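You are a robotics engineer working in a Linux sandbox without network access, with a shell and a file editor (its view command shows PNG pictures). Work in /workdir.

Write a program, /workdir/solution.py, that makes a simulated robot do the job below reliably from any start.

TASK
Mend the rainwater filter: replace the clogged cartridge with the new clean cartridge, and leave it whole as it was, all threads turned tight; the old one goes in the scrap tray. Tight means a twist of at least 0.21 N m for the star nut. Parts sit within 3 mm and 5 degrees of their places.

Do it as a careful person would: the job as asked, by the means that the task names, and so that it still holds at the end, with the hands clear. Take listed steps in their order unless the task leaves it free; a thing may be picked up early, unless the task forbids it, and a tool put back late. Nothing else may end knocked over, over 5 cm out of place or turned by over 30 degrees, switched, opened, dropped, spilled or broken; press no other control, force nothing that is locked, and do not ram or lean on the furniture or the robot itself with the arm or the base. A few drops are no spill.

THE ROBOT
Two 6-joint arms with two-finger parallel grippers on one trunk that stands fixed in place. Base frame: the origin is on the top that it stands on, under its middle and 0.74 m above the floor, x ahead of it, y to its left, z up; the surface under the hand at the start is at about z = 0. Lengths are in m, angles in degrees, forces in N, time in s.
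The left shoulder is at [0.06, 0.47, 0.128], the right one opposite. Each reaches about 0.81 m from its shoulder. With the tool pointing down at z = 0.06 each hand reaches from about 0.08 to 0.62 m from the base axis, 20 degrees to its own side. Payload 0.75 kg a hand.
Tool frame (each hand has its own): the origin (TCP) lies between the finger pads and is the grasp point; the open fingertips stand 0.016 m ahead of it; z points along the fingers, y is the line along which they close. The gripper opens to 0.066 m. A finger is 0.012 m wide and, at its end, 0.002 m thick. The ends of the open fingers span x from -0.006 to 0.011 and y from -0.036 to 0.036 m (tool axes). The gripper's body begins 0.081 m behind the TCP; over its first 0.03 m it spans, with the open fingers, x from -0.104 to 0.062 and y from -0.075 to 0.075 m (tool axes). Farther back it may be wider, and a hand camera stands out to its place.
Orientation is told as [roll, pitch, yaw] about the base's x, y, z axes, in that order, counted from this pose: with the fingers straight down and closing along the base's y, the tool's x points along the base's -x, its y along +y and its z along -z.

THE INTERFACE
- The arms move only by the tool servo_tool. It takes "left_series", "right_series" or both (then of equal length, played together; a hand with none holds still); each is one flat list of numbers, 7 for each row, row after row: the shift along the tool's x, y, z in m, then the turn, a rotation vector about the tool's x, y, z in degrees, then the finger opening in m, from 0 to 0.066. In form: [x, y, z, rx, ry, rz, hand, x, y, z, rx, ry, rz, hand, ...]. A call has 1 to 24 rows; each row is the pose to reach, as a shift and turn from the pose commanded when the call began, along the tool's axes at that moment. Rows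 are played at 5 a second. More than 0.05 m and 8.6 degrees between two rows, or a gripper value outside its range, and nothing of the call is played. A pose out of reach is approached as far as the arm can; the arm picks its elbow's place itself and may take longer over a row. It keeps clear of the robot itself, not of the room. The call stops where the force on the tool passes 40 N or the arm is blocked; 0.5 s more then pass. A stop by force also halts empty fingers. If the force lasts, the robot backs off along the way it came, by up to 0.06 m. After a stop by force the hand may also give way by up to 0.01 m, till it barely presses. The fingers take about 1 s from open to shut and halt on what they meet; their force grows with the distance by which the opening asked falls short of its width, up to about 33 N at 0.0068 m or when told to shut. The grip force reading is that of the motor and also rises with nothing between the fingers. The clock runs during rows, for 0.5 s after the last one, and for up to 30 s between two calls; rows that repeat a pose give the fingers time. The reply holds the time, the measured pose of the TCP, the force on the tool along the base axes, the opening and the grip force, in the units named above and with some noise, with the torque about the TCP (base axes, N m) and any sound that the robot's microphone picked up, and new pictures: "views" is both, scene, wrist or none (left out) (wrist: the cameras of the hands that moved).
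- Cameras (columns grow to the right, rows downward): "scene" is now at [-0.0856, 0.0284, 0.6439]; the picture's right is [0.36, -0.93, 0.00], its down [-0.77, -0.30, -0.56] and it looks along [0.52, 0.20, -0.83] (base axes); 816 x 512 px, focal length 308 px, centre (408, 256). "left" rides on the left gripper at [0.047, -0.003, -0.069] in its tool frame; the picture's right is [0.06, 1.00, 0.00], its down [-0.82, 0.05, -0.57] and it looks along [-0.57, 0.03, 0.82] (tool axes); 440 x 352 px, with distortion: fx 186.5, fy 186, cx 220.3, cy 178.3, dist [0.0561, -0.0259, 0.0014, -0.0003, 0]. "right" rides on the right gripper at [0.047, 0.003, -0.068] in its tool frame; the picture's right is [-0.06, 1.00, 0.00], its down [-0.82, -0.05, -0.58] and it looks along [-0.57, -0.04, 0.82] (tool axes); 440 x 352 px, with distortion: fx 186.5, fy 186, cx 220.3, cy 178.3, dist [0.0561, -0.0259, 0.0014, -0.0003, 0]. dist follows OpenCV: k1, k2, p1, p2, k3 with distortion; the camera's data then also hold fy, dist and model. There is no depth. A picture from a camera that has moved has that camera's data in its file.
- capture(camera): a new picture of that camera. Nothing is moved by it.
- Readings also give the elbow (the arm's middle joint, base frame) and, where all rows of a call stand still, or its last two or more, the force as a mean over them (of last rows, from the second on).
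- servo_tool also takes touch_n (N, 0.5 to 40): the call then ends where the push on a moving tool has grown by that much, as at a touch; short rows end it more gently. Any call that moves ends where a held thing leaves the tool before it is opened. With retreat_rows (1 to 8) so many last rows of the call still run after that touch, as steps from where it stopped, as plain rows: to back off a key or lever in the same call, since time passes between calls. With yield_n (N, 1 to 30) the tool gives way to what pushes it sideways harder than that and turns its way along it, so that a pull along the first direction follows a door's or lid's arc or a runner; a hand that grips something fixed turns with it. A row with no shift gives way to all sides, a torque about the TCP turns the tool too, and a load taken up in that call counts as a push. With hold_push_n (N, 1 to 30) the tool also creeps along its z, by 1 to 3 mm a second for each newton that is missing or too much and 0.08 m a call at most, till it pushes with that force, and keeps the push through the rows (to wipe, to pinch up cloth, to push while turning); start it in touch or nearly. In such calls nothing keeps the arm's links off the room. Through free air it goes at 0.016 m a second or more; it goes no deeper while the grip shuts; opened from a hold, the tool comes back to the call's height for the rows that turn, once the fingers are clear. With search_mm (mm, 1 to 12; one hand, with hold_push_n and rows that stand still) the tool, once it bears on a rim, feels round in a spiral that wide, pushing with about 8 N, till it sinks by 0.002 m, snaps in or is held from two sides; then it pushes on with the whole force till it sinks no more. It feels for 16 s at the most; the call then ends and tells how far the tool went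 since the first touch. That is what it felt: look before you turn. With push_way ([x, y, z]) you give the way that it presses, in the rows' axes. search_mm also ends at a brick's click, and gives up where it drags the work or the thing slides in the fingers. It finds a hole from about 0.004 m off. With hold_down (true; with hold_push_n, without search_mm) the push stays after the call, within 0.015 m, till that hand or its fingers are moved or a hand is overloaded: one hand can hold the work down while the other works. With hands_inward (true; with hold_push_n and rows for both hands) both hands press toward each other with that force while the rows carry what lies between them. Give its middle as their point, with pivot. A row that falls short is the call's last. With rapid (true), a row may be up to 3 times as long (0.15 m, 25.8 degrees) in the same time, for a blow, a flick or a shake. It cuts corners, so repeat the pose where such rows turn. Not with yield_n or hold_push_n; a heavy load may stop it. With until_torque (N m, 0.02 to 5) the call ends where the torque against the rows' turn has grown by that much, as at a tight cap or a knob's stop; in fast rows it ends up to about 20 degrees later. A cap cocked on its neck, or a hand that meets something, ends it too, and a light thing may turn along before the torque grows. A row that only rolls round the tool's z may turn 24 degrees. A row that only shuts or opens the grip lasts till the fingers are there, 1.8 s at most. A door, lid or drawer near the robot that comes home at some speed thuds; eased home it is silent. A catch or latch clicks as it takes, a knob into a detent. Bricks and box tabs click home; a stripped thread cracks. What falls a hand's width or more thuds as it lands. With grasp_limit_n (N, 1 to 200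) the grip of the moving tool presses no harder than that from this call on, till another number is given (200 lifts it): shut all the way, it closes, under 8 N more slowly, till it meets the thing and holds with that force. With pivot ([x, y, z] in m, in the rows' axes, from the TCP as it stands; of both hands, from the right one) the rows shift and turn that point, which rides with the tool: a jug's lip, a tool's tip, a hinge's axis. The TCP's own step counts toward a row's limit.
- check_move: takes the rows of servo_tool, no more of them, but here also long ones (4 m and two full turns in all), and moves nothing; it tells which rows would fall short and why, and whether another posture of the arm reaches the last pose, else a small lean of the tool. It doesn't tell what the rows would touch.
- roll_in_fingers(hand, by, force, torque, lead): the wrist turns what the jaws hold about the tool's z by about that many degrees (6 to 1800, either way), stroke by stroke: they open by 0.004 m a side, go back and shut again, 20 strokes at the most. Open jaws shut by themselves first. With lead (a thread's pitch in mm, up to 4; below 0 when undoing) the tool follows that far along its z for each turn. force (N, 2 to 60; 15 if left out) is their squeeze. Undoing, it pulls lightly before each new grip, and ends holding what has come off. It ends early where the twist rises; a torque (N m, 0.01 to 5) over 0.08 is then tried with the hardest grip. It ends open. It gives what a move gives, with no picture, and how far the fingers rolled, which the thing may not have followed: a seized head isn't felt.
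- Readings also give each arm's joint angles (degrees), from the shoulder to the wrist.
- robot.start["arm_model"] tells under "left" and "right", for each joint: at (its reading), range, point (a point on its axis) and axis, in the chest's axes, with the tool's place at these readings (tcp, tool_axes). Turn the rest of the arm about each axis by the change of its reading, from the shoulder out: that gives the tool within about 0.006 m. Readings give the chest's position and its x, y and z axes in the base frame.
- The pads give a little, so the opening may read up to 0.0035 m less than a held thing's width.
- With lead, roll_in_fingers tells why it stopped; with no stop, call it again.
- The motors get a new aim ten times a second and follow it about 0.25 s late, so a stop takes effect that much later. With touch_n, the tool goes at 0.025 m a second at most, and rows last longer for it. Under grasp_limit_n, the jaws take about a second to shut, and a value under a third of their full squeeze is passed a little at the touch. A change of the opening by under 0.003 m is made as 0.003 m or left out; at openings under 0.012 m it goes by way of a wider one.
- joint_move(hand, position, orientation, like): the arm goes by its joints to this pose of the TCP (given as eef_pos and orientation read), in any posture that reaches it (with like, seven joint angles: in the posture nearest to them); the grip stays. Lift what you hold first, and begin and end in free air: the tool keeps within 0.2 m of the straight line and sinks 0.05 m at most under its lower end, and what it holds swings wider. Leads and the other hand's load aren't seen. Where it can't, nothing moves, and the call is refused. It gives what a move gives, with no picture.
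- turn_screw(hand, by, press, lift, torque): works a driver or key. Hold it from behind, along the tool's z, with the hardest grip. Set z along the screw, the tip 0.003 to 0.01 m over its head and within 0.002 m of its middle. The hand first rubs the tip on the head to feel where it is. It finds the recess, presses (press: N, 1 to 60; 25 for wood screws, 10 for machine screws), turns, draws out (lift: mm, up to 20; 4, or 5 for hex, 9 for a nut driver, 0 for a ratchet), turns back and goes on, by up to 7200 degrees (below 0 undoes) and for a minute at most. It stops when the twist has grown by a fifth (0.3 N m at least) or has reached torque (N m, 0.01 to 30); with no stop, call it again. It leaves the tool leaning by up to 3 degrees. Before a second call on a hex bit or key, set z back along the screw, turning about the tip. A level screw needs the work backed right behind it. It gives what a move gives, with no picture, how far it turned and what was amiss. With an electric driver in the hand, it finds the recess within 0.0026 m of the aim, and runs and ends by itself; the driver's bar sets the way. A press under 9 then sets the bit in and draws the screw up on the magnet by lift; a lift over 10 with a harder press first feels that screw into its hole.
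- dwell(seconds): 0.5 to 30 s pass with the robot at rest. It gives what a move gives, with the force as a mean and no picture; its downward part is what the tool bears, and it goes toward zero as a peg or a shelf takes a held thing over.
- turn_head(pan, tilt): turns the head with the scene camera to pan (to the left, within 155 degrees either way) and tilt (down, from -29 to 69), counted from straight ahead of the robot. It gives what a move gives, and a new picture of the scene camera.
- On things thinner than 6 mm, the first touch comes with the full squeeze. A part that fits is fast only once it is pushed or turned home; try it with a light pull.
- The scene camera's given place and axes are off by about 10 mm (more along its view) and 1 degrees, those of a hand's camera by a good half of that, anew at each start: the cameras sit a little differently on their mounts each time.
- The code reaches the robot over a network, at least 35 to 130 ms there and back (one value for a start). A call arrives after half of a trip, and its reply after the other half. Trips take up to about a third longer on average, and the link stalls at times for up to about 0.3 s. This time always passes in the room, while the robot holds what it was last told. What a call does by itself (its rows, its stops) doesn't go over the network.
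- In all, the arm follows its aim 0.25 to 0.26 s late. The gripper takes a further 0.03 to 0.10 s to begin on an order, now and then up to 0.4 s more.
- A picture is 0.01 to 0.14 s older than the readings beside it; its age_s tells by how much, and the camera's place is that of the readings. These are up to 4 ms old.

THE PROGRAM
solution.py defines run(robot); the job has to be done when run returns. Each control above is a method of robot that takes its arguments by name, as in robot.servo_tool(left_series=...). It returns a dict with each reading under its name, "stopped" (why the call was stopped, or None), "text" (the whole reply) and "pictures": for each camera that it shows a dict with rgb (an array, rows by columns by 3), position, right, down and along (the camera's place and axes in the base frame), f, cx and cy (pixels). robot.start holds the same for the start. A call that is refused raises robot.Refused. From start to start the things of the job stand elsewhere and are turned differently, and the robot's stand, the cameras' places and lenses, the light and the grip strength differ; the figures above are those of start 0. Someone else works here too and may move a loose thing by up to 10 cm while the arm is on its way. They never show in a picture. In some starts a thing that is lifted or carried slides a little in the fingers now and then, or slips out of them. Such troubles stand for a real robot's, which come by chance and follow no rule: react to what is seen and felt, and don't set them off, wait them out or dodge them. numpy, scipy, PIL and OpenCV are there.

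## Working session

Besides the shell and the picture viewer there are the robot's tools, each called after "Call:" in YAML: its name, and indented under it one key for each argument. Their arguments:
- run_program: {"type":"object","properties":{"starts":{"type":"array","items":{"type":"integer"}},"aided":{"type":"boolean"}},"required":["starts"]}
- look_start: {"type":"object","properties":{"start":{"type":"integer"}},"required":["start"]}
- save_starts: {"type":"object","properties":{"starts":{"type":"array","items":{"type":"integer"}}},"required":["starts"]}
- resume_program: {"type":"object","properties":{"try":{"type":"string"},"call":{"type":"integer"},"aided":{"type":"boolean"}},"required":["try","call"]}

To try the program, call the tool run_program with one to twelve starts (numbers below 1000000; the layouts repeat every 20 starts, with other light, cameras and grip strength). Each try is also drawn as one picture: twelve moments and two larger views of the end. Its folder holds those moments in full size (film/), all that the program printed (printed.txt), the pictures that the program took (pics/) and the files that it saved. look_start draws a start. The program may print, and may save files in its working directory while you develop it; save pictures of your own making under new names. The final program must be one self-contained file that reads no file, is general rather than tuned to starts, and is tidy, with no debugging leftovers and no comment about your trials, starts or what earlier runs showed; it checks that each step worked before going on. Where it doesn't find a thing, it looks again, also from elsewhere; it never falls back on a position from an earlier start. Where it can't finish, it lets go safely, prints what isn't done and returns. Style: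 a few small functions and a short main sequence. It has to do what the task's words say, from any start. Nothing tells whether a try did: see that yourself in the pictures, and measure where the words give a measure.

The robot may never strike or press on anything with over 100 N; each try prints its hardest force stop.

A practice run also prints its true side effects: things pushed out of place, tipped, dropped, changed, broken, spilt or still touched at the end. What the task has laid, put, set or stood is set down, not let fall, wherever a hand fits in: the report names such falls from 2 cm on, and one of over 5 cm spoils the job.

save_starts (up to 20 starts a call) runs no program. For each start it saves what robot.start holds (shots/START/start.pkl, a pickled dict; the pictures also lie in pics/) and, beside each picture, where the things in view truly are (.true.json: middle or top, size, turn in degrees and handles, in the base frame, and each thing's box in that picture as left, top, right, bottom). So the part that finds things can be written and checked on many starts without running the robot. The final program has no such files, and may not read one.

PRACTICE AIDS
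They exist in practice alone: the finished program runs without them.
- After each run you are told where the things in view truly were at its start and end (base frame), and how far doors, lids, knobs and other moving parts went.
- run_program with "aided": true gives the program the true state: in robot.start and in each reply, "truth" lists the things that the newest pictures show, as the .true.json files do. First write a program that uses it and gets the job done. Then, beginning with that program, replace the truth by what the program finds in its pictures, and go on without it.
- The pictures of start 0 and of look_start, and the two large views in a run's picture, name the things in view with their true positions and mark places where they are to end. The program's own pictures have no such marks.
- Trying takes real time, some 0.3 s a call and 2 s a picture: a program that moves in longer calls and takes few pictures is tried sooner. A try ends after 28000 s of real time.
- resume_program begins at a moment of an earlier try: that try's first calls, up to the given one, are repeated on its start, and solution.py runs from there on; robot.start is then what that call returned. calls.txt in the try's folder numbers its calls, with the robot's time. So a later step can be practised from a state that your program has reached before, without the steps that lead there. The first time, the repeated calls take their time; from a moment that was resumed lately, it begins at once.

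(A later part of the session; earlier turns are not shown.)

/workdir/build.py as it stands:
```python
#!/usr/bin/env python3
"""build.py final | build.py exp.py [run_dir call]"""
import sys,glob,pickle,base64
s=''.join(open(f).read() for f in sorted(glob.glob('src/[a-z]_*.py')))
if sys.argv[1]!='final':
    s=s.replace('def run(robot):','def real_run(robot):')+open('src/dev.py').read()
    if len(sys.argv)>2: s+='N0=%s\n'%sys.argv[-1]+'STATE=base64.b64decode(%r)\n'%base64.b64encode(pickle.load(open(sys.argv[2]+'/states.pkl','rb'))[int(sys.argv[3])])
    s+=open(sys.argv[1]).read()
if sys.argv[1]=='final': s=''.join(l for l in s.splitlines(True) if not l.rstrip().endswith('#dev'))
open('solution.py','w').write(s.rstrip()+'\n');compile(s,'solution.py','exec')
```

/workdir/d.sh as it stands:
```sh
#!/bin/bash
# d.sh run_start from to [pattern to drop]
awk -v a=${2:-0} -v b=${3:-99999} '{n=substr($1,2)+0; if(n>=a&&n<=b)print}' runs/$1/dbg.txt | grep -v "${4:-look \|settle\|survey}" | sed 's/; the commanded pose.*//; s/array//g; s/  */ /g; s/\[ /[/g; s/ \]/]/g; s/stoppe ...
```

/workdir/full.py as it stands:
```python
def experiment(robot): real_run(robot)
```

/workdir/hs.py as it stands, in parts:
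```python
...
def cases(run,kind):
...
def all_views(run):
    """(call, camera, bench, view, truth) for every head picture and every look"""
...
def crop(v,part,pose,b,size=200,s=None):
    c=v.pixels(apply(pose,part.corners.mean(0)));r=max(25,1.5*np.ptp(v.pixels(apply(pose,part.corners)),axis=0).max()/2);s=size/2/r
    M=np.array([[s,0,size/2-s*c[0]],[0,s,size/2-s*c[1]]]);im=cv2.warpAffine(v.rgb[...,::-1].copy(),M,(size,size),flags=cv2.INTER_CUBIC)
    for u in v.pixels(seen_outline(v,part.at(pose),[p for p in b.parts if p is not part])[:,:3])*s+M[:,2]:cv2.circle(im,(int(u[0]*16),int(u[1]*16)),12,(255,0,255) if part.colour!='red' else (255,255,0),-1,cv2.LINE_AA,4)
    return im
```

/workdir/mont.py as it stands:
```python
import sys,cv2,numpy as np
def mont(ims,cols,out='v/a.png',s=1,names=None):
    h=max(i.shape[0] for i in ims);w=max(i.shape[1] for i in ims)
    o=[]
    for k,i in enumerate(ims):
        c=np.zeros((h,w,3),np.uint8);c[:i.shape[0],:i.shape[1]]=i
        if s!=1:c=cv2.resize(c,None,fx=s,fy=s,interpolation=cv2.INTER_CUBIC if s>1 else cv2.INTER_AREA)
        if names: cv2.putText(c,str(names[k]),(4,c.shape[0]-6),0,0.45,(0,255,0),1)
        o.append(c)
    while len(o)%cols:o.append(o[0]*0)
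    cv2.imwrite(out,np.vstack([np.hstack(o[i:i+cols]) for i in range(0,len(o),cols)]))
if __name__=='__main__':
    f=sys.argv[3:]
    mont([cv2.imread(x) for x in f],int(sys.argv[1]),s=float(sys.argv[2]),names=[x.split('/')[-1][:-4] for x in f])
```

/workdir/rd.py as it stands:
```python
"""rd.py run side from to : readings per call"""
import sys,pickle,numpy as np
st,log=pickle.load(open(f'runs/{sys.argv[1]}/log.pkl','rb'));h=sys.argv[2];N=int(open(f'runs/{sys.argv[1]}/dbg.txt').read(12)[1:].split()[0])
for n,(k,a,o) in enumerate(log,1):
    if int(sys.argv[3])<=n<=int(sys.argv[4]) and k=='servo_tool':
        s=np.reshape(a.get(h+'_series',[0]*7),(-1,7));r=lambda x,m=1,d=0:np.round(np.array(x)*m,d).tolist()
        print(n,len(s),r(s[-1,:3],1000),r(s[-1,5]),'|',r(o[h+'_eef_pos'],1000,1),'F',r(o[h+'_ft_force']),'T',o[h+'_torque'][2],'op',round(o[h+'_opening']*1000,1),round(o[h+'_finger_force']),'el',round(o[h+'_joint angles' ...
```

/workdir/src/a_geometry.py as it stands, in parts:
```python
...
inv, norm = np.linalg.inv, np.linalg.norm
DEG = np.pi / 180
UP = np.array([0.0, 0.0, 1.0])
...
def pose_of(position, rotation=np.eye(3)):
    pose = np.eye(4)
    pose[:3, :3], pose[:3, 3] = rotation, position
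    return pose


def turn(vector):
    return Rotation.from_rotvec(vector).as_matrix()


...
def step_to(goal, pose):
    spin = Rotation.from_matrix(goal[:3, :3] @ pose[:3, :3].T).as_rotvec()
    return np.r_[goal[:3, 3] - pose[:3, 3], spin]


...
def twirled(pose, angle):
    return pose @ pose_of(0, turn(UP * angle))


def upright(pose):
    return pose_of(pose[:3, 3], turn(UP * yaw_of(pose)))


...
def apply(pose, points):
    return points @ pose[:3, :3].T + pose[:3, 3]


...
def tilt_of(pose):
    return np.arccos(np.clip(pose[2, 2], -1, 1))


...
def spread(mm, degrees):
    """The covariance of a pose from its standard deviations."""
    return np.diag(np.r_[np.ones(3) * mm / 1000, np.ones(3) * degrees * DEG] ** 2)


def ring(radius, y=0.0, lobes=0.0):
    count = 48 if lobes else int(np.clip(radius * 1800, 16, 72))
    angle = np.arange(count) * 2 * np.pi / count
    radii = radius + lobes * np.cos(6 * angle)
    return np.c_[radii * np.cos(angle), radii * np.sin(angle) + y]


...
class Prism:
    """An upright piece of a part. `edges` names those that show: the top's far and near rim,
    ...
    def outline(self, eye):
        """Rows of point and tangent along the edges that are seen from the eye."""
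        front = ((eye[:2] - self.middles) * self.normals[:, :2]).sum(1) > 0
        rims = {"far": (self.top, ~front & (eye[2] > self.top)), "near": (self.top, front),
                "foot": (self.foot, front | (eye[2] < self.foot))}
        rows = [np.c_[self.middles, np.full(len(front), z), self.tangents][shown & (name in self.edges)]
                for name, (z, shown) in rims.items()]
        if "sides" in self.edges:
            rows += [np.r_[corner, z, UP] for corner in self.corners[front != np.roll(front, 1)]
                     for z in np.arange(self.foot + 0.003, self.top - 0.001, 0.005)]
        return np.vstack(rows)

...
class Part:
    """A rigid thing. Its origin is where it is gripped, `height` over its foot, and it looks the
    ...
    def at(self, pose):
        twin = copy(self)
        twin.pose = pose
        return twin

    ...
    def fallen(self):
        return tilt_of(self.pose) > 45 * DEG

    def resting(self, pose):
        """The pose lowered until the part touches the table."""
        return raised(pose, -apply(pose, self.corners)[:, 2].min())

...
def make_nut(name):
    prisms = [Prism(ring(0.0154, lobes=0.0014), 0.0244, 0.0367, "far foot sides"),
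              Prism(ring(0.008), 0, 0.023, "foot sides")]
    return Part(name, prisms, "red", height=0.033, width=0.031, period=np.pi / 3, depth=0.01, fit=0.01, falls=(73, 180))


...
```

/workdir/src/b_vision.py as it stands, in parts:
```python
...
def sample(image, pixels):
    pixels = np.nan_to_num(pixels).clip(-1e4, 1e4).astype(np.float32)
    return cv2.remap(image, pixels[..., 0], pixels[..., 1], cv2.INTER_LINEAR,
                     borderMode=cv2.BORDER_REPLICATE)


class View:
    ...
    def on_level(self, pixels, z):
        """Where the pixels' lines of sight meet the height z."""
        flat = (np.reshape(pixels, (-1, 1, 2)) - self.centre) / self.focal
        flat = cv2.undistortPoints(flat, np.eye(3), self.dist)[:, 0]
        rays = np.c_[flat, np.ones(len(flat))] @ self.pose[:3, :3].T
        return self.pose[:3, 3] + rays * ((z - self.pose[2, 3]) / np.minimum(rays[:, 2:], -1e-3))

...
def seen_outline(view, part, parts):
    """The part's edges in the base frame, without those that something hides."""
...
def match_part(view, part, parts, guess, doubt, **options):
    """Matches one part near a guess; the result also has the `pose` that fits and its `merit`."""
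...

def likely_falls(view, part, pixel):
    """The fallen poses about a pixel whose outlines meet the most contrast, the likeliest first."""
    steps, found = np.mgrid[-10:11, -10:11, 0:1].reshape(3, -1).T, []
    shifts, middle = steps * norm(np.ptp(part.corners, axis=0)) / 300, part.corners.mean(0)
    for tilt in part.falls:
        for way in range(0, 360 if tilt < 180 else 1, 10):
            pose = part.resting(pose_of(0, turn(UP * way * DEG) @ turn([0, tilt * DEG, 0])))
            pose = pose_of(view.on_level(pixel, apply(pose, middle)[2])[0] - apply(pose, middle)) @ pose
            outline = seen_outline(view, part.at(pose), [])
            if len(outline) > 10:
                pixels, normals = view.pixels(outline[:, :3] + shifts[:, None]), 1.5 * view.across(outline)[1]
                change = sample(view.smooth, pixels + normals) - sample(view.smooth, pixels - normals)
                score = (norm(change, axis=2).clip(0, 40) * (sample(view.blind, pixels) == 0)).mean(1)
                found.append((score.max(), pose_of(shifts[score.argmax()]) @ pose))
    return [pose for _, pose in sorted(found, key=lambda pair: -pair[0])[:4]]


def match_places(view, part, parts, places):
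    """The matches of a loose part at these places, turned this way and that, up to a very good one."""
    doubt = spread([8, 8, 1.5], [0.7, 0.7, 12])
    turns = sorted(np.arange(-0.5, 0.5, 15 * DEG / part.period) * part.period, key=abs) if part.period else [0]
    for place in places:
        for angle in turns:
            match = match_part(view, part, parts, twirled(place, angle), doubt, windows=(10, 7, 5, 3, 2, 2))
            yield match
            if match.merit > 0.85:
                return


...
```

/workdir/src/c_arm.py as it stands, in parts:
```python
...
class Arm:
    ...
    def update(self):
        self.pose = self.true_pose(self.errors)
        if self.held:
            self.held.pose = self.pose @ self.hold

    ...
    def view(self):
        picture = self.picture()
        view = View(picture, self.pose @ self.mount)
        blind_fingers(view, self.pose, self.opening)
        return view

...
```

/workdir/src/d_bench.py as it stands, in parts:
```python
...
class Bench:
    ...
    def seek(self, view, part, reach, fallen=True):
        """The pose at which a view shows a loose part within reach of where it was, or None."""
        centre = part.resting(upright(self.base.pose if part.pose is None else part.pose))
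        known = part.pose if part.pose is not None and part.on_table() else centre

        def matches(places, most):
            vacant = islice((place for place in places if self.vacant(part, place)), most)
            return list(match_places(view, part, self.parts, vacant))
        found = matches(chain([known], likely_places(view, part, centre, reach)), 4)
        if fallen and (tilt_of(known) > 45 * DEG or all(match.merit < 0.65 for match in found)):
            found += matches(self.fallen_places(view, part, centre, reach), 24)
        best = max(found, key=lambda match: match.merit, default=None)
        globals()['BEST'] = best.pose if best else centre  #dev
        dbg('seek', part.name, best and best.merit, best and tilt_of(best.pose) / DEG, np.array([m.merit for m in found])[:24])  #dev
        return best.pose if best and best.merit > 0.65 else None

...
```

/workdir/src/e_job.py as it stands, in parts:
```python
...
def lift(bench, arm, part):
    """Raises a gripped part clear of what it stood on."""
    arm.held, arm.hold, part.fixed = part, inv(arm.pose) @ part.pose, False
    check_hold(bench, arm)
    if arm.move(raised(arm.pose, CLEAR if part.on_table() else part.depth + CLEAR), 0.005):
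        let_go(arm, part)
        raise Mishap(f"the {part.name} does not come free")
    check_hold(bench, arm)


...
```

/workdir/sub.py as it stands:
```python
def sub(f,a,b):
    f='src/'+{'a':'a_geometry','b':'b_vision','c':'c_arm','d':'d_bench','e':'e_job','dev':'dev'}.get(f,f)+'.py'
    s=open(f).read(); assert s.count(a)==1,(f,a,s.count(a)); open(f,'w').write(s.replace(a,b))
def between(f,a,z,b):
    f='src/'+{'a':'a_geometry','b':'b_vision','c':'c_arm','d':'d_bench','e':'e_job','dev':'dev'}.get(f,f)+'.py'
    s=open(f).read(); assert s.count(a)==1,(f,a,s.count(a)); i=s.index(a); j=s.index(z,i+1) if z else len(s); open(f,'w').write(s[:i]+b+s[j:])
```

View /workdir/v/a.png

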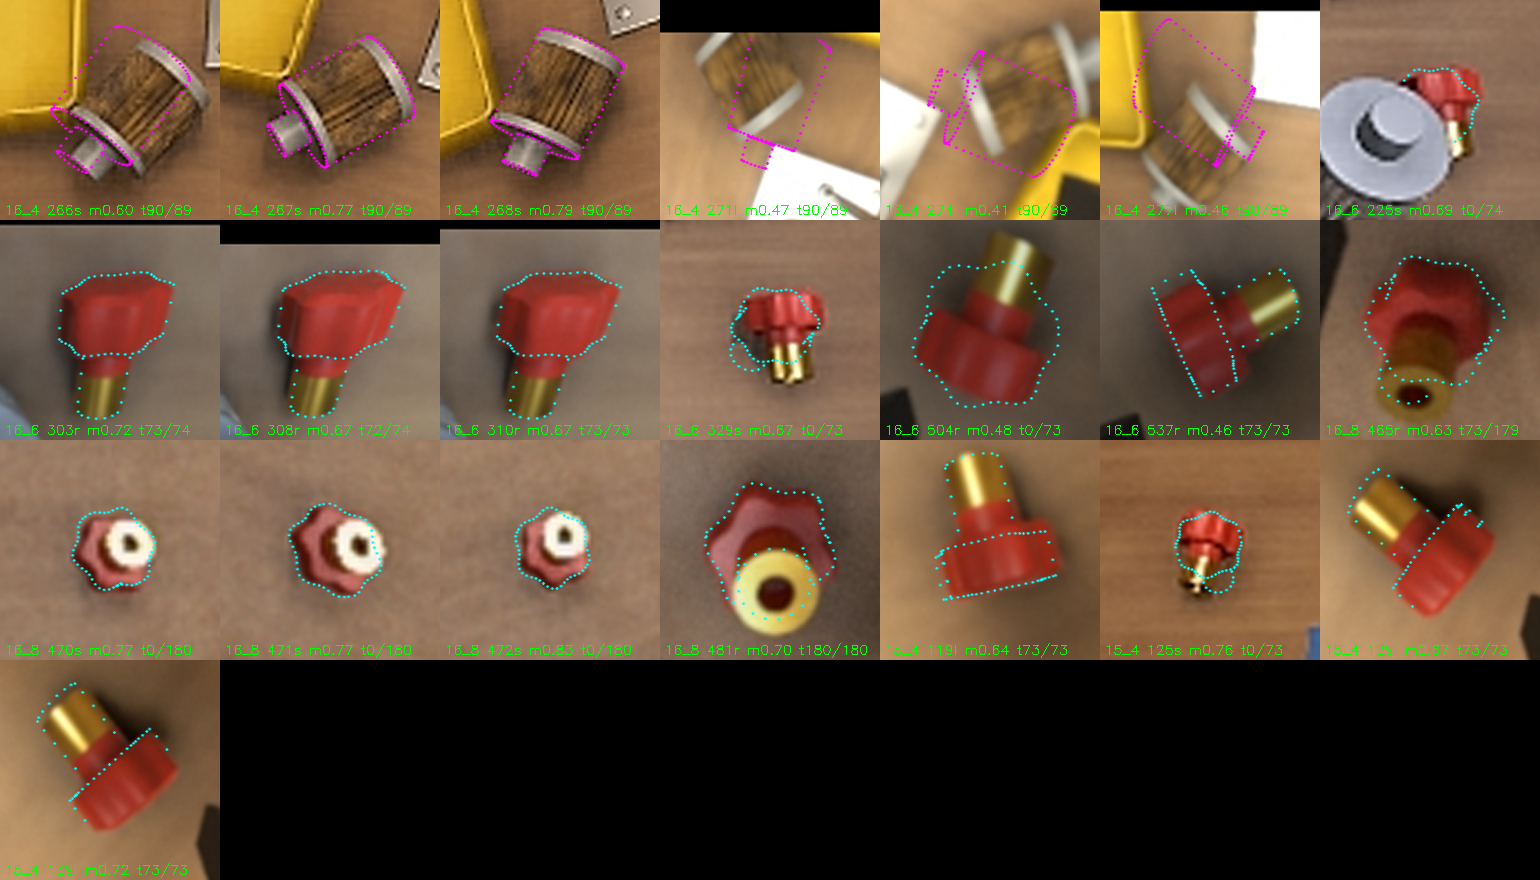

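```bash
cd /workdir && python3 - <<'E'
from sub import *
sub('a','''        rims = {"far": (self.top, ~front & (eye[2] > self.top)), "near": (self.top, front),
                "foot": (self.foot, front | (eye[2] < self.foot))}''','''        rims = {"far": (self.top, front != (eye[2] > self.top)), "near": (self.top, front & (eye[2] > self.top)),
                "foot": (self.foot, front != (eye[2] < self.foot))}''')
sub('a','''"far foot sides"),
              Prism(ring(0.008), 0, 0.023, "foot sides")]''','''"far foot sides", "red"),
              Prism(ring(0.0087), 0.017, 0.0235, paint="red"), Prism(ring(0.0085), 0, 0.016, "foot sides")]''')
between('b','def likely_falls','def match_places','''def likely_falls(view, part, pixel):
    """The fallen poses about a pixel whose outlines meet the most contrast, the likeliest first."""
    step, middle, found = norm(np.ptp(part.corners, axis=0)) / 35, part.corners.mean(0), []
    shifts = np.mgrid[-12:13, -12:13, 0:1].reshape(3, -1).T * step
    for tilt in part.falls:
        for way in range(0, 360 if tilt < 180 else 1, 10):
            pose = part.resting(pose_of(0, turn(UP * way * DEG) @ turn([0, tilt * DEG, 0])))
            pose = pose_of(view.on_level(pixel, apply(pose, middle)[2])[0] - apply(pose, middle)) @ pose
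            outline = seen_outline(view, part.at(pose), [])
            if len(outline) > 10:
                pixels = view.pixels(outline[:, :3] + shifts[:, None])
                across = view.across(outline)[1] * (0.5 + 0.6 * step * view.focal[0] / norm((pose - view.pose)[:3, 3]))
                change = sample(view.smooth, pixels + across) - sample(view.smooth, pixels - across)
                score = (norm(change, axis=2).clip(0, 40) * (sample(view.blind, pixels) == 0)).mean(1)
                found.append((score.max(), pose_of(shifts[score.argmax()]) @ pose))
    return [pose for _, pose in sorted(found, key=lambda pair: -pair[0])[:4]]


''')
E
./build.py full.py; time python3 t19.py 016_start4 016_start6 016_start8 015_start4 >/dev/null
```

```text
real	0m13.409s
user	0m22.727s
sys	0m0.337s
```

View /workdir/v/a.png

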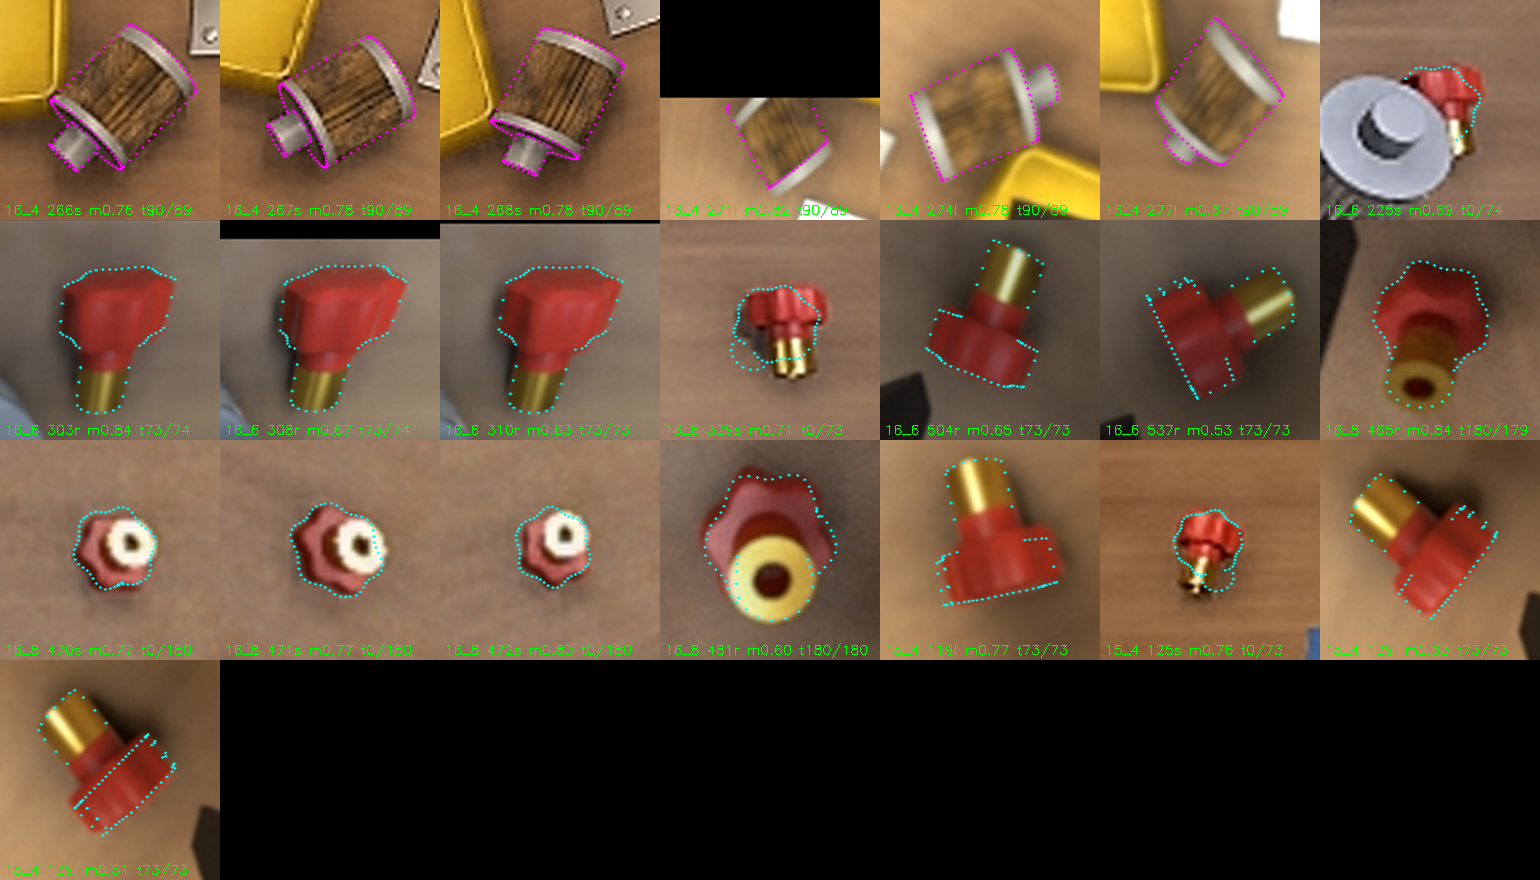

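```bash
cd /workdir && cat > t20.py <<'E'
from hs import *
C=[]
for run,ns in (('016_start6',(303,308,504,537)),('016_start8',(465,481)),('015_start4',(119,129,139))):
    for n,cam,make,T in all_views(run):
        if n in ns:
            b,v=make();part=b.nuts[run!='015_start4'];part.pose=part.resting(upright(part.pose));b.seek(v,part,.45);C.append((v,b,S.BEST,part))
def nut(p):
    f,t,r,l,sr,sf,hr=p/1000
    return Part('n',[Prism(ring(r,lobes=l),f,t,"far foot sides","red"),Prism(ring(hr),.017,f-.001,paint='red'),Prism(ring(sr),sf,.016,"foot sides")],'red',height=.033,period=np.pi/3)
def score(p,keep=False):
    P=nut(p);M=[]
    for i,(v,b,pose,part) in enumerate(C):
        ms=[match_part(v,P,[],twirled(pose,a*DEG),spread([3,3,3],[4,4,6]),windows=(5,3,2,2)) for a in ((0,15,-15,30) if keep else (0,))]
        m=max(ms,key=lambda m:m.merit);M.append(m.merit)
        if keep:C[i]=(v,b,m.pose,part)
    return np.array(M)
p=np.array([24.4,36.7,15.4,1.4,8.5,0,8.7]);print(score(p,True))
for it in range(3):
    for k in range(7):
        ds=np.array([-1,-.5,0,.5,1])*(.5 if k==3 else 1);s=[score(p+d*np.eye(7)[k]).mean() for d in ds];p[k]+=ds[np.argmax(s)]
    print(p,score(p,True),[round(tilt_of(c[2])/DEG) for c in C])
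P=nut(p);mont([crop(v,P,pose,type('B',(),{'parts':[]}),300) for v,b,pose,part in C],5)
E
time python3 t20.py
```

```text
[0.88 0.76 0.89 0.75 0.84 0.62 0.86 0.57 0.75]
[23.9  37.7  14.9   1.65  9.    0.5   9.7 ] [0.93 0.8  0.96 0.78 1.   0.76 0.93 0.72 0.86] [72, 72, 76, 65, 177, 177, 68, 75, 80]
[23.9 37.7 14.9  1.4  9.   0.5  9.7] [0.91 0.93 0.98 0.88 0.98 0.84 0.95 0.67 0.87] [72, 72, 76, 65, 177, 176, 68, 75, 80]
[23.4 37.7 14.9  1.4  9.   0.5 10.7] [0.93 0.91 0.96 0.84 1.   0.84 0.96 0.73 0.9 ] [73, 73, 75, 65, 177, 176, 69, 75, 79]
real	0m23.488s
user	0m23.510s
sys	0m0.176s
```

View /workdir/v/a.png

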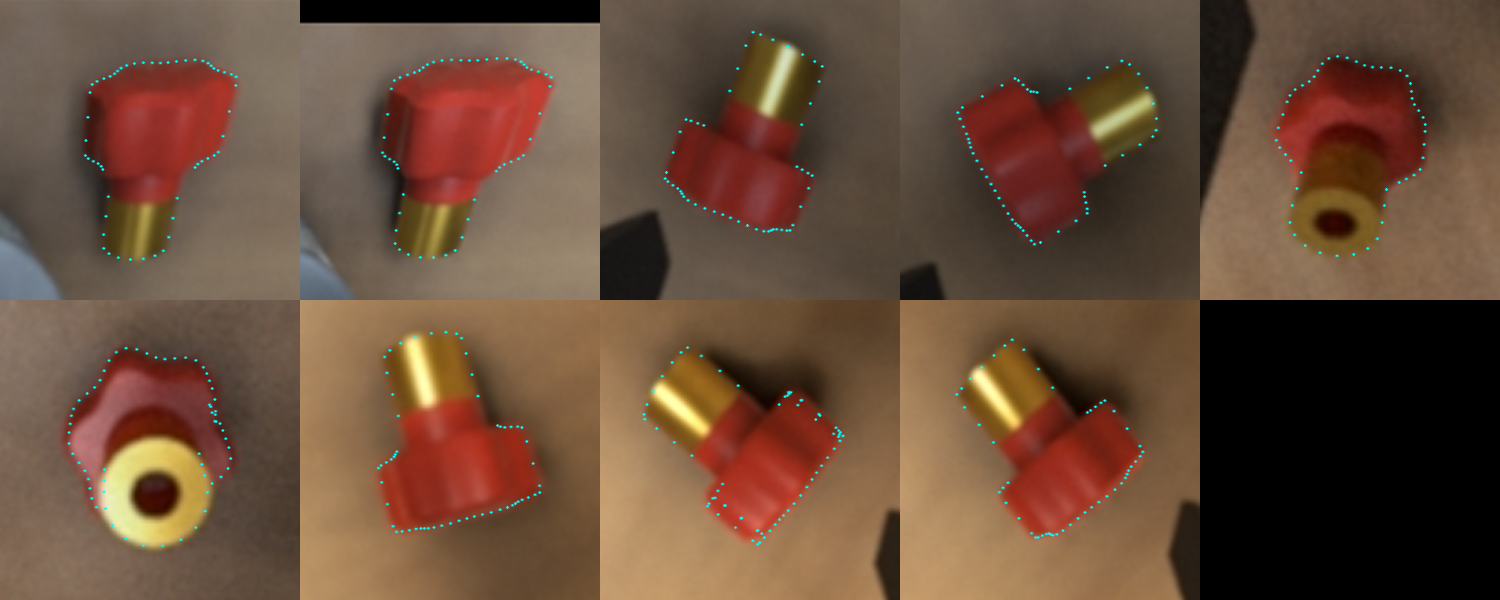

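```bash
cd /workdir && cat > t21.py <<'E'
from hs import *
def nut(p,e="foot sides"):
    f,t,r,l,sr,hr=np.array(p)/1000
    return Part('n',[Prism(ring(r,lobes=l),f,t,"far foot sides","red"),Prism(ring(hr),.017,f-.001,paint='red'),Prism(ring(sr),0,.016,e)],'red',height=.033,period=np.pi/3)
V=[nut([24.4,36.7,15.4,1.4,8,8],""),nut([24.4,36.7,15.4,1.4,9,10]),nut([24,37.2,15.4,1.4,9,10]),nut([23.7,37.7,15.1,1.4,9,10]),nut([23.5,37.7,14.9,1.4,9,10.5])]
for kind in('standing','hold'):
    R=[]
    for run in ('016_start2','016_start3','016_start7','016_start19','016_start10','016_start14'):
        for n,b,arm,v,part,T in cases(run,kind):
            if 'nut' not in part.name:continue
            others=[p for p in b.parts if p is not part]
            ms=[max((match_part(v,P,others,twirled(part.pose,a*DEG),spread([1,1,1.5],[.5,.5,8]),windows=(5,4,3,2,2)) for a in(0,20,-20)),key=lambda m:m.merit) for P in V]
            R.append([[m.merit,*(step_to(m.pose,part.pose)[:3]*1000)] for m in ms])
            if ms[0].merit<.6:print(run,n,np.array(R[-1])[:,0])
    R=np.array(R);print(kind,len(R),'merit',R[:,:,0].mean(0),'min',np.percentile(R[:,:,0],5,axis=0),'dz',R[:,:,3].mean(0),'dxy',norm(R[:,:,1:3],axis=2).mean(0))
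E
time python3 t21.py; ./d.sh 016_start19 366 386 "settle\|survey\|seek"; python3 mont.py 3 0.55 runs/016_start19/o0370.jpg runs/016_start19/o0375.jpg runs/016_start19/o0380.jpg
```

```text
016_start2 361 [0.32 0.32 0.29 0.25 0.27]
016_start3 450 [0.23 0.23 0.23 0.25 0.23]
016_start19 371 [0.57 0.57 0.46 0.5  0.52]
standing 50 merit [0.91 0.91 0.9  0.9  0.89] min [0.67 0.67 0.59 0.57 0.57] dz [ 0.12  0.12 -0.46  0.3   1.04] dxy [0.76 0.76 0.73 0.91 1.1 ]
hold 116 merit [0.98 0.96 0.94 0.94 0.94] min [0.9  0.88 0.85 0.82 0.86] dz [-0.18 -0.2  -0.99 -1.   -0.58] dxy [0.29 0.29 0.52 0.42 0.35]
[368 628.4] grip left nut left 0 0.00171 0.0456
[368 628.4] travel left [221.09 429.64 317.66] [219.22 354.74] [217.35 279.84 80.33] [317.66 80.33 80.33] 0
[371 634.1] look left 0.786 28 [-0.41 0.23 -0.26 0.06 0.06 -0.08]
[371 634.1] standing left nut (([-4.52, 0.64, -1.15, -0.06, 0. , 0.16]), ([212.83, 280.48, 34.17])) [([0.223, 0.282, 0.019], 24.0, 0), ([0.059, -0.282, 0.019], 107.0, 0)]
[375 639.2] look left 0 0 [0. 0. 0. 0. 0. 0.]
[375 639.2] merit left nut [0.5 0.47 0.3 0.41 0.22 0.19 0.18 0.17] 0.5
[375 639.2] hold left nut None [([0.222, 0.281, 0.019], 24.0, 0), ([0.059, -0.282, 0.019], 107.0, 0)]
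[377 641.5] look left 0 0 [0. 0. 0. 0. 0. 0.]
[377 641.5] merit left nut [0.41 0.35 0.31 0.48 0.31 0.25 0.14 0.35] 0.485
[377 641.5] hold left nut None [([0.222, 0.281, 0.04], 24.0, 0), ([0.059, -0.282, 0.019], 107.0, 0)]
[377 641.5] travel left [211.04 279.09 53.1] [200. 270.] [158.89 8.15 184.53] [53.1 175.54 184.53] 0
[380 648.1] look left 0.96 100 [0.71 -0.59 -0.43 -0.11 -0.15 0.06]
[380 648.1] merit left nut [0.47 0.44 0.23 0.37 0.34 0.14 0.24 0.26] 0.606
[380 648.1] hold left nut (([-0.05, -0.8 , 0.58, -5.58, 5.65, 4.7]), ([155.68, 7.76, 185.31, -8.95, -3.72, -133.41])) [([0.17, 0.009, 0.171], 132.0, 1), ([0.059, -0.282, 0.019], 107.0, 0)]
[380 648.1] MISHAP the left nut lies too badly in the fingers [([0.17, 0.009, 0.171], 132.0, 1), ([0.059, -0.282, 0.019], 107.0, 0)]
[381 649.7] travel left [158.36 9.6 182.23] [230. 120.] [239.34 138.01 55.04] [185.67 185.67 55.04] 0
[384 655.5] look left 1 2 [0. 0. 0. 0. 0. 0.]
[384 655.5] merit left nut [0.46 0.45 0.63 0.41 0.38 0.26 0.25 0.15] 0.741
[384 655.5] hold left nut (([-0.65, -0.54, -0.43, -7.79, -3.84, -7.07]), ([238.41, 139.95, 57.09, -7.93, 7.12, 128.03])) [([0.251, 0.139, 0.043], 39.0, 8), ([0.059, -0.282, 0.019], 107.0, 0)]
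[386 657.3] look left 0 0 [0. 0. 0. 0. 0. 0.]
[386 657.3] merit left nut [1. 1. 1.] 1
[386 657.3] hold left nut (([-0.02, -0.58, -0.39, -0.02, -0.01, 0.26]), ([240.14, 139.99, 43.35, 0.13, 0.14, 136.1])) [([0.252, 0.141, 0.03], 47.0, 1), ([0.059, -0.282, 0.019], 107.0, 0)]
real	0m51.671s
user	0m51.459s
sys	0m0.192s
[ WARN:0@0.010] global loadsave.cpp:275 findDecoder imread_('runs/016_start19/o0370.jpg'): can't open/read file: check file path/integrity
Traceback (most recent call last):
  File "/workdir/mont.py", line 14, in <module>
    mont([cv2.imread(x) for x in f],int(sys.argv[1]),s=float(sys.argv[2]),names=[x.split('/')[-1][:-4] for x in f])
    ~~~~^^^^^^^^^^^^^^^^^^^^^^^^^^^^^^^^^^^^^^^^^^^^^^^^^^^^^^^^^^^^^^^^^^^^^^^^^^^^^^^^^^^^^^^^^^^^^^^^^^^^^^^^^^^
  File "/workdir/mont.py", line 3, in mont
    h=max(i.shape[0] for i in ims);w=max(i.shape[1] for i in ims)
  File "/workdir/mont.py", line 3, in <genexpr>
    h=max(i.shape[0] for i in ims);w=max(i.shape[1] for i in ims)
          ^^^^^^^
AttributeError: 'NoneType' object has no attribute 'shape'
```

```bash
cd /workdir && python3 - <<'E'
from mont import *
ims=[cv2.imread(f'runs/016_start19/o0{n}.jpg')[120:480,260:620] for n in (371,375,380,386)]
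mont(ims,4)
E
./d.sh 016_start19 112 122 "settle\|survey\|merit"; ./d.sh 016_start19 371 375 xxx;python3 rd.py 016_start19 left 370 377
```

```text
[113 204.1] look left 0 0 [0. 0. 0. 0. 0. 0.]
[113 204.1] hold left nut (([0.13, 0.04, 0.02, -0.11, 0.07, -0.79]), ([220.97, 280.48, 58.96, -0.12, 0.43, 113.05])) [([0.227, 0.282, 0.042], 24.0, 0), ([0.17, -0.152, 0.143], -90.0, 0)]
[115 205.6] look left 0 0 [0. 0. 0. 0. 0. 0.]
[115 205.6] hold left nut (([-0. , -0.03, -0.06, -0.02, -0.01, 0.57]), ([220.61, 279.85, 44.25, 0.17, 0.09, 114.14])) [([0.227, 0.281, 0.028], 25.0, 0), ([0.17, -0.152, 0.143], -90.0, 0)]
[116 205.6] >  ['row 5 (left hand): touch
[116 207.3] lower 2.37 [1.5, -1.5, 1.4]
[117 207.3] >  ['row 3 (left hand): touch
[117 208.6] lower 2.39 [1.8, -2.3, 1.6]
[118 208.6] >  ['row 3 (left hand): touch
[118 209.8] lower 2.37 [-2.0, 1.5, -0.6]
[121 212.6] look left 1 2 [0. 0. 0. 0. 0. 0.]
[121 212.6] standing left nut (([-0.16, -0.41, 2.33, 0.02, -0.02, 0.14]), ([217.35, 279.84, 35.33])) [([0.223, 0.282, 0.019], 24.0, 0), ([0.17, -0.152, 0.143], -90.0, 0)]
[121 212.6] checkpoint
[121 212.6] travel left [216.92 280.19 84.67] [218.51 355.09] [220.09 429.99 318.] [84.67 84.67 318.] 0
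[371 634.1] look left 0.786 28 [-0.41 0.23 -0.26 0.06 0.06 -0.08]
[371 634.1] standing left nut (([-4.52, 0.64, -1.15, -0.06, 0. , 0.16]), ([212.83, 280.48, 34.17])) [([0.223, 0.282, 0.019], 24.0, 0), ([0.059, -0.282, 0.019], 107.0, 0)]
[372 636.8] settle [-0.24 -0.23 0.79 -0.15 -0.03 0.68]
[375 639.2] look left 0 0 [0. 0. 0. 0. 0. 0.]
[375 639.2] merit left nut [0.5 0.47 0.3 0.41 0.22 0.19 0.18 0.17] 0.5
[375 639.2] hold left nut None [([0.222, 0.281, 0.019], 24.0, 0), ([0.059, -0.282, 0.019], 107.0, 0)]
370 6 [-44.0, -65.0, 2.0] 26.0 | [222.9, 276.9, 77.5] F [-4.0, 4.0, 1.0] T 0.0 op 54.8 0 el 134 
372 6 [9.0, -3.0, 41.0] -1.0 | [219.7, 277.9, 40.3] F [1.0, -1.0, 4.0] T -0.04 op 54.8 0 el 139 
373 3 [0.0, -0.0, 8.0] -1.0 | [217.8, 276.5, 32.0] F [0.0, -1.0, 3.0] T -0.1 op 54.8 0 el 140 
374 1 [0.0, 0.0, 0.0] 0.0 | [217.5, 276.8, 30.6] F [2.0, -1.0, 8.0] T 0.03 op 29.4 33 el 140 
376 6 [-6.0, -2.0, -27.0] 0.0 | [217.3, 276.1, 52.0] F [0.0, -0.0, -6.0] T -0.04 op 29.4 34 el 138 
```

View /workdir/v/a.png

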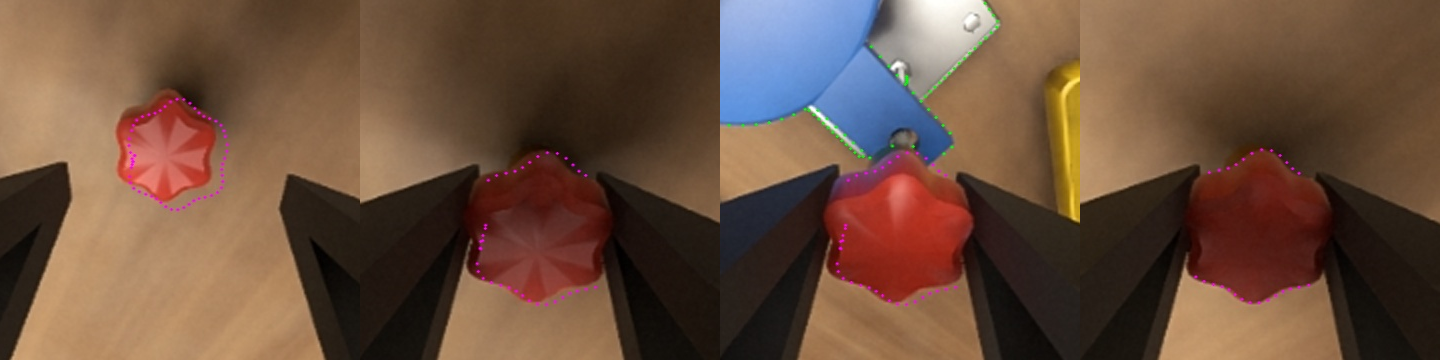

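```bash
cd /workdir && python3 - <<'E'
from sub import *
sub('a','Prism(ring(0.0087), 0.017, 0.0235, paint="red"), Prism(ring(0.0085), 0, 0.016, "foot sides")','Prism(ring(0.01), 0.017, 0.0234, paint="red"), Prism(ring(0.009), 0, 0.016, "foot sides")')
sub('b','''    doubt = spread([8, 8, 1.5], [0.7, 0.7, 12])
    turns''','''    turns''')
sub('b','''    for place in places:
        for angle in turns:
            match =''','''    for place in places:
        doubt = spread([4, 4, 2.5], [3, 3, 8]) if part.at(place).fallen() else spread([8, 8, 1.5], [0.7, 0.7, 12])
        for angle in turns:
            match =''')
sub('d','''        if fallen and (tilt_of(known) > 45 * DEG or''','''        if fallen and (part.at(known).fallen() or''')
sub('d','''        return best.pose if best and best.merit > 0.65 else None''','''        return best.pose if best and best.merit > (0.55 if part.at(best.pose).fallen() else 0.65) else None''')
sub('e','''    """Raises a gripped part clear of what it stood on."""
    arm.held, arm.hold, part.fixed = part, inv(arm.pose) @ part.pose, False
''','''    """Raises a gripped part, which the fingers have centred, clear of what it stood on."""
    arm.held, arm.hold, part.fixed = part, inv(arm.pose) @ part.pose, False
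    arm.hold[1, 3] = 0
    arm.update()
''')
E
./build.py full.py; time python3 t19.py 016_start4 016_start6 016_start8 015_start4 | grep -v "s m"; cat > t22.py <<'E'
from hs import *
Y=[]
for run in ('016_start2','016_start3','016_start7','016_start10','016_start14'):
    y=[]
    for n,b,arm,v,part,T in cases(run,'hold'): y.append((inv(arm.pose)@part.pose)[1,3]*1000)
    print(run,np.percentile(y,[0,10,50,90,100]))
E
python3 t22.py
```

```text
16_4 271l m0.82 t89/89 err [-9. -1. -1.] 0.8
16_4 274l m0.82 t89/89 err [-2. -5.  0.] 0.9
16_4 277l m0.90 t85/89 err [-5. -4. -6.] 1.3
16_6 303r m0.87 t72/74 err [-7. -8. -0.] 0.7
16_6 308r m0.76 t71/74 err [-7. -8. -0.] 1.0
16_6 310r m0.87 t70/73 err [-8. -7.  0.] 0.7
16_6 504r m0.88 t77/73 err [-8. -9.  2.] 0.8
16_6 537r m0.71 t68/73 err [ -7. -10.   1.] 1.5
16_8 465r m0.93 t178/179 err [13.  4.  1.] 1.2
16_8 481r m0.78 t175/180 err [13.  0. -1.] 0.9
15_4 119l m0.78 t71/73 err [-5. -5.  2.] 1.1
15_4 129l m0.63 t75/73 err [-4. -3.  2.] 1.1
15_4 139l m0.66 t76/73 err [-5. -3.  2.] 0.9
016_start2 [-0.92 -0.19  0.03  0.45  0.91]
016_start3 [-1.47 -0.19  0.02  0.23  2.11]
016_start7 [-1.57 -0.17  0.02  0.25  0.98]
016_start10 [-1.6  -0.27  0.02  0.25  0.61]
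016_start14 [-0.57 -0.13  0.02  0.34  1.24]
real	0m12.912s
user	0m22.684s
sys	0m0.615s
```

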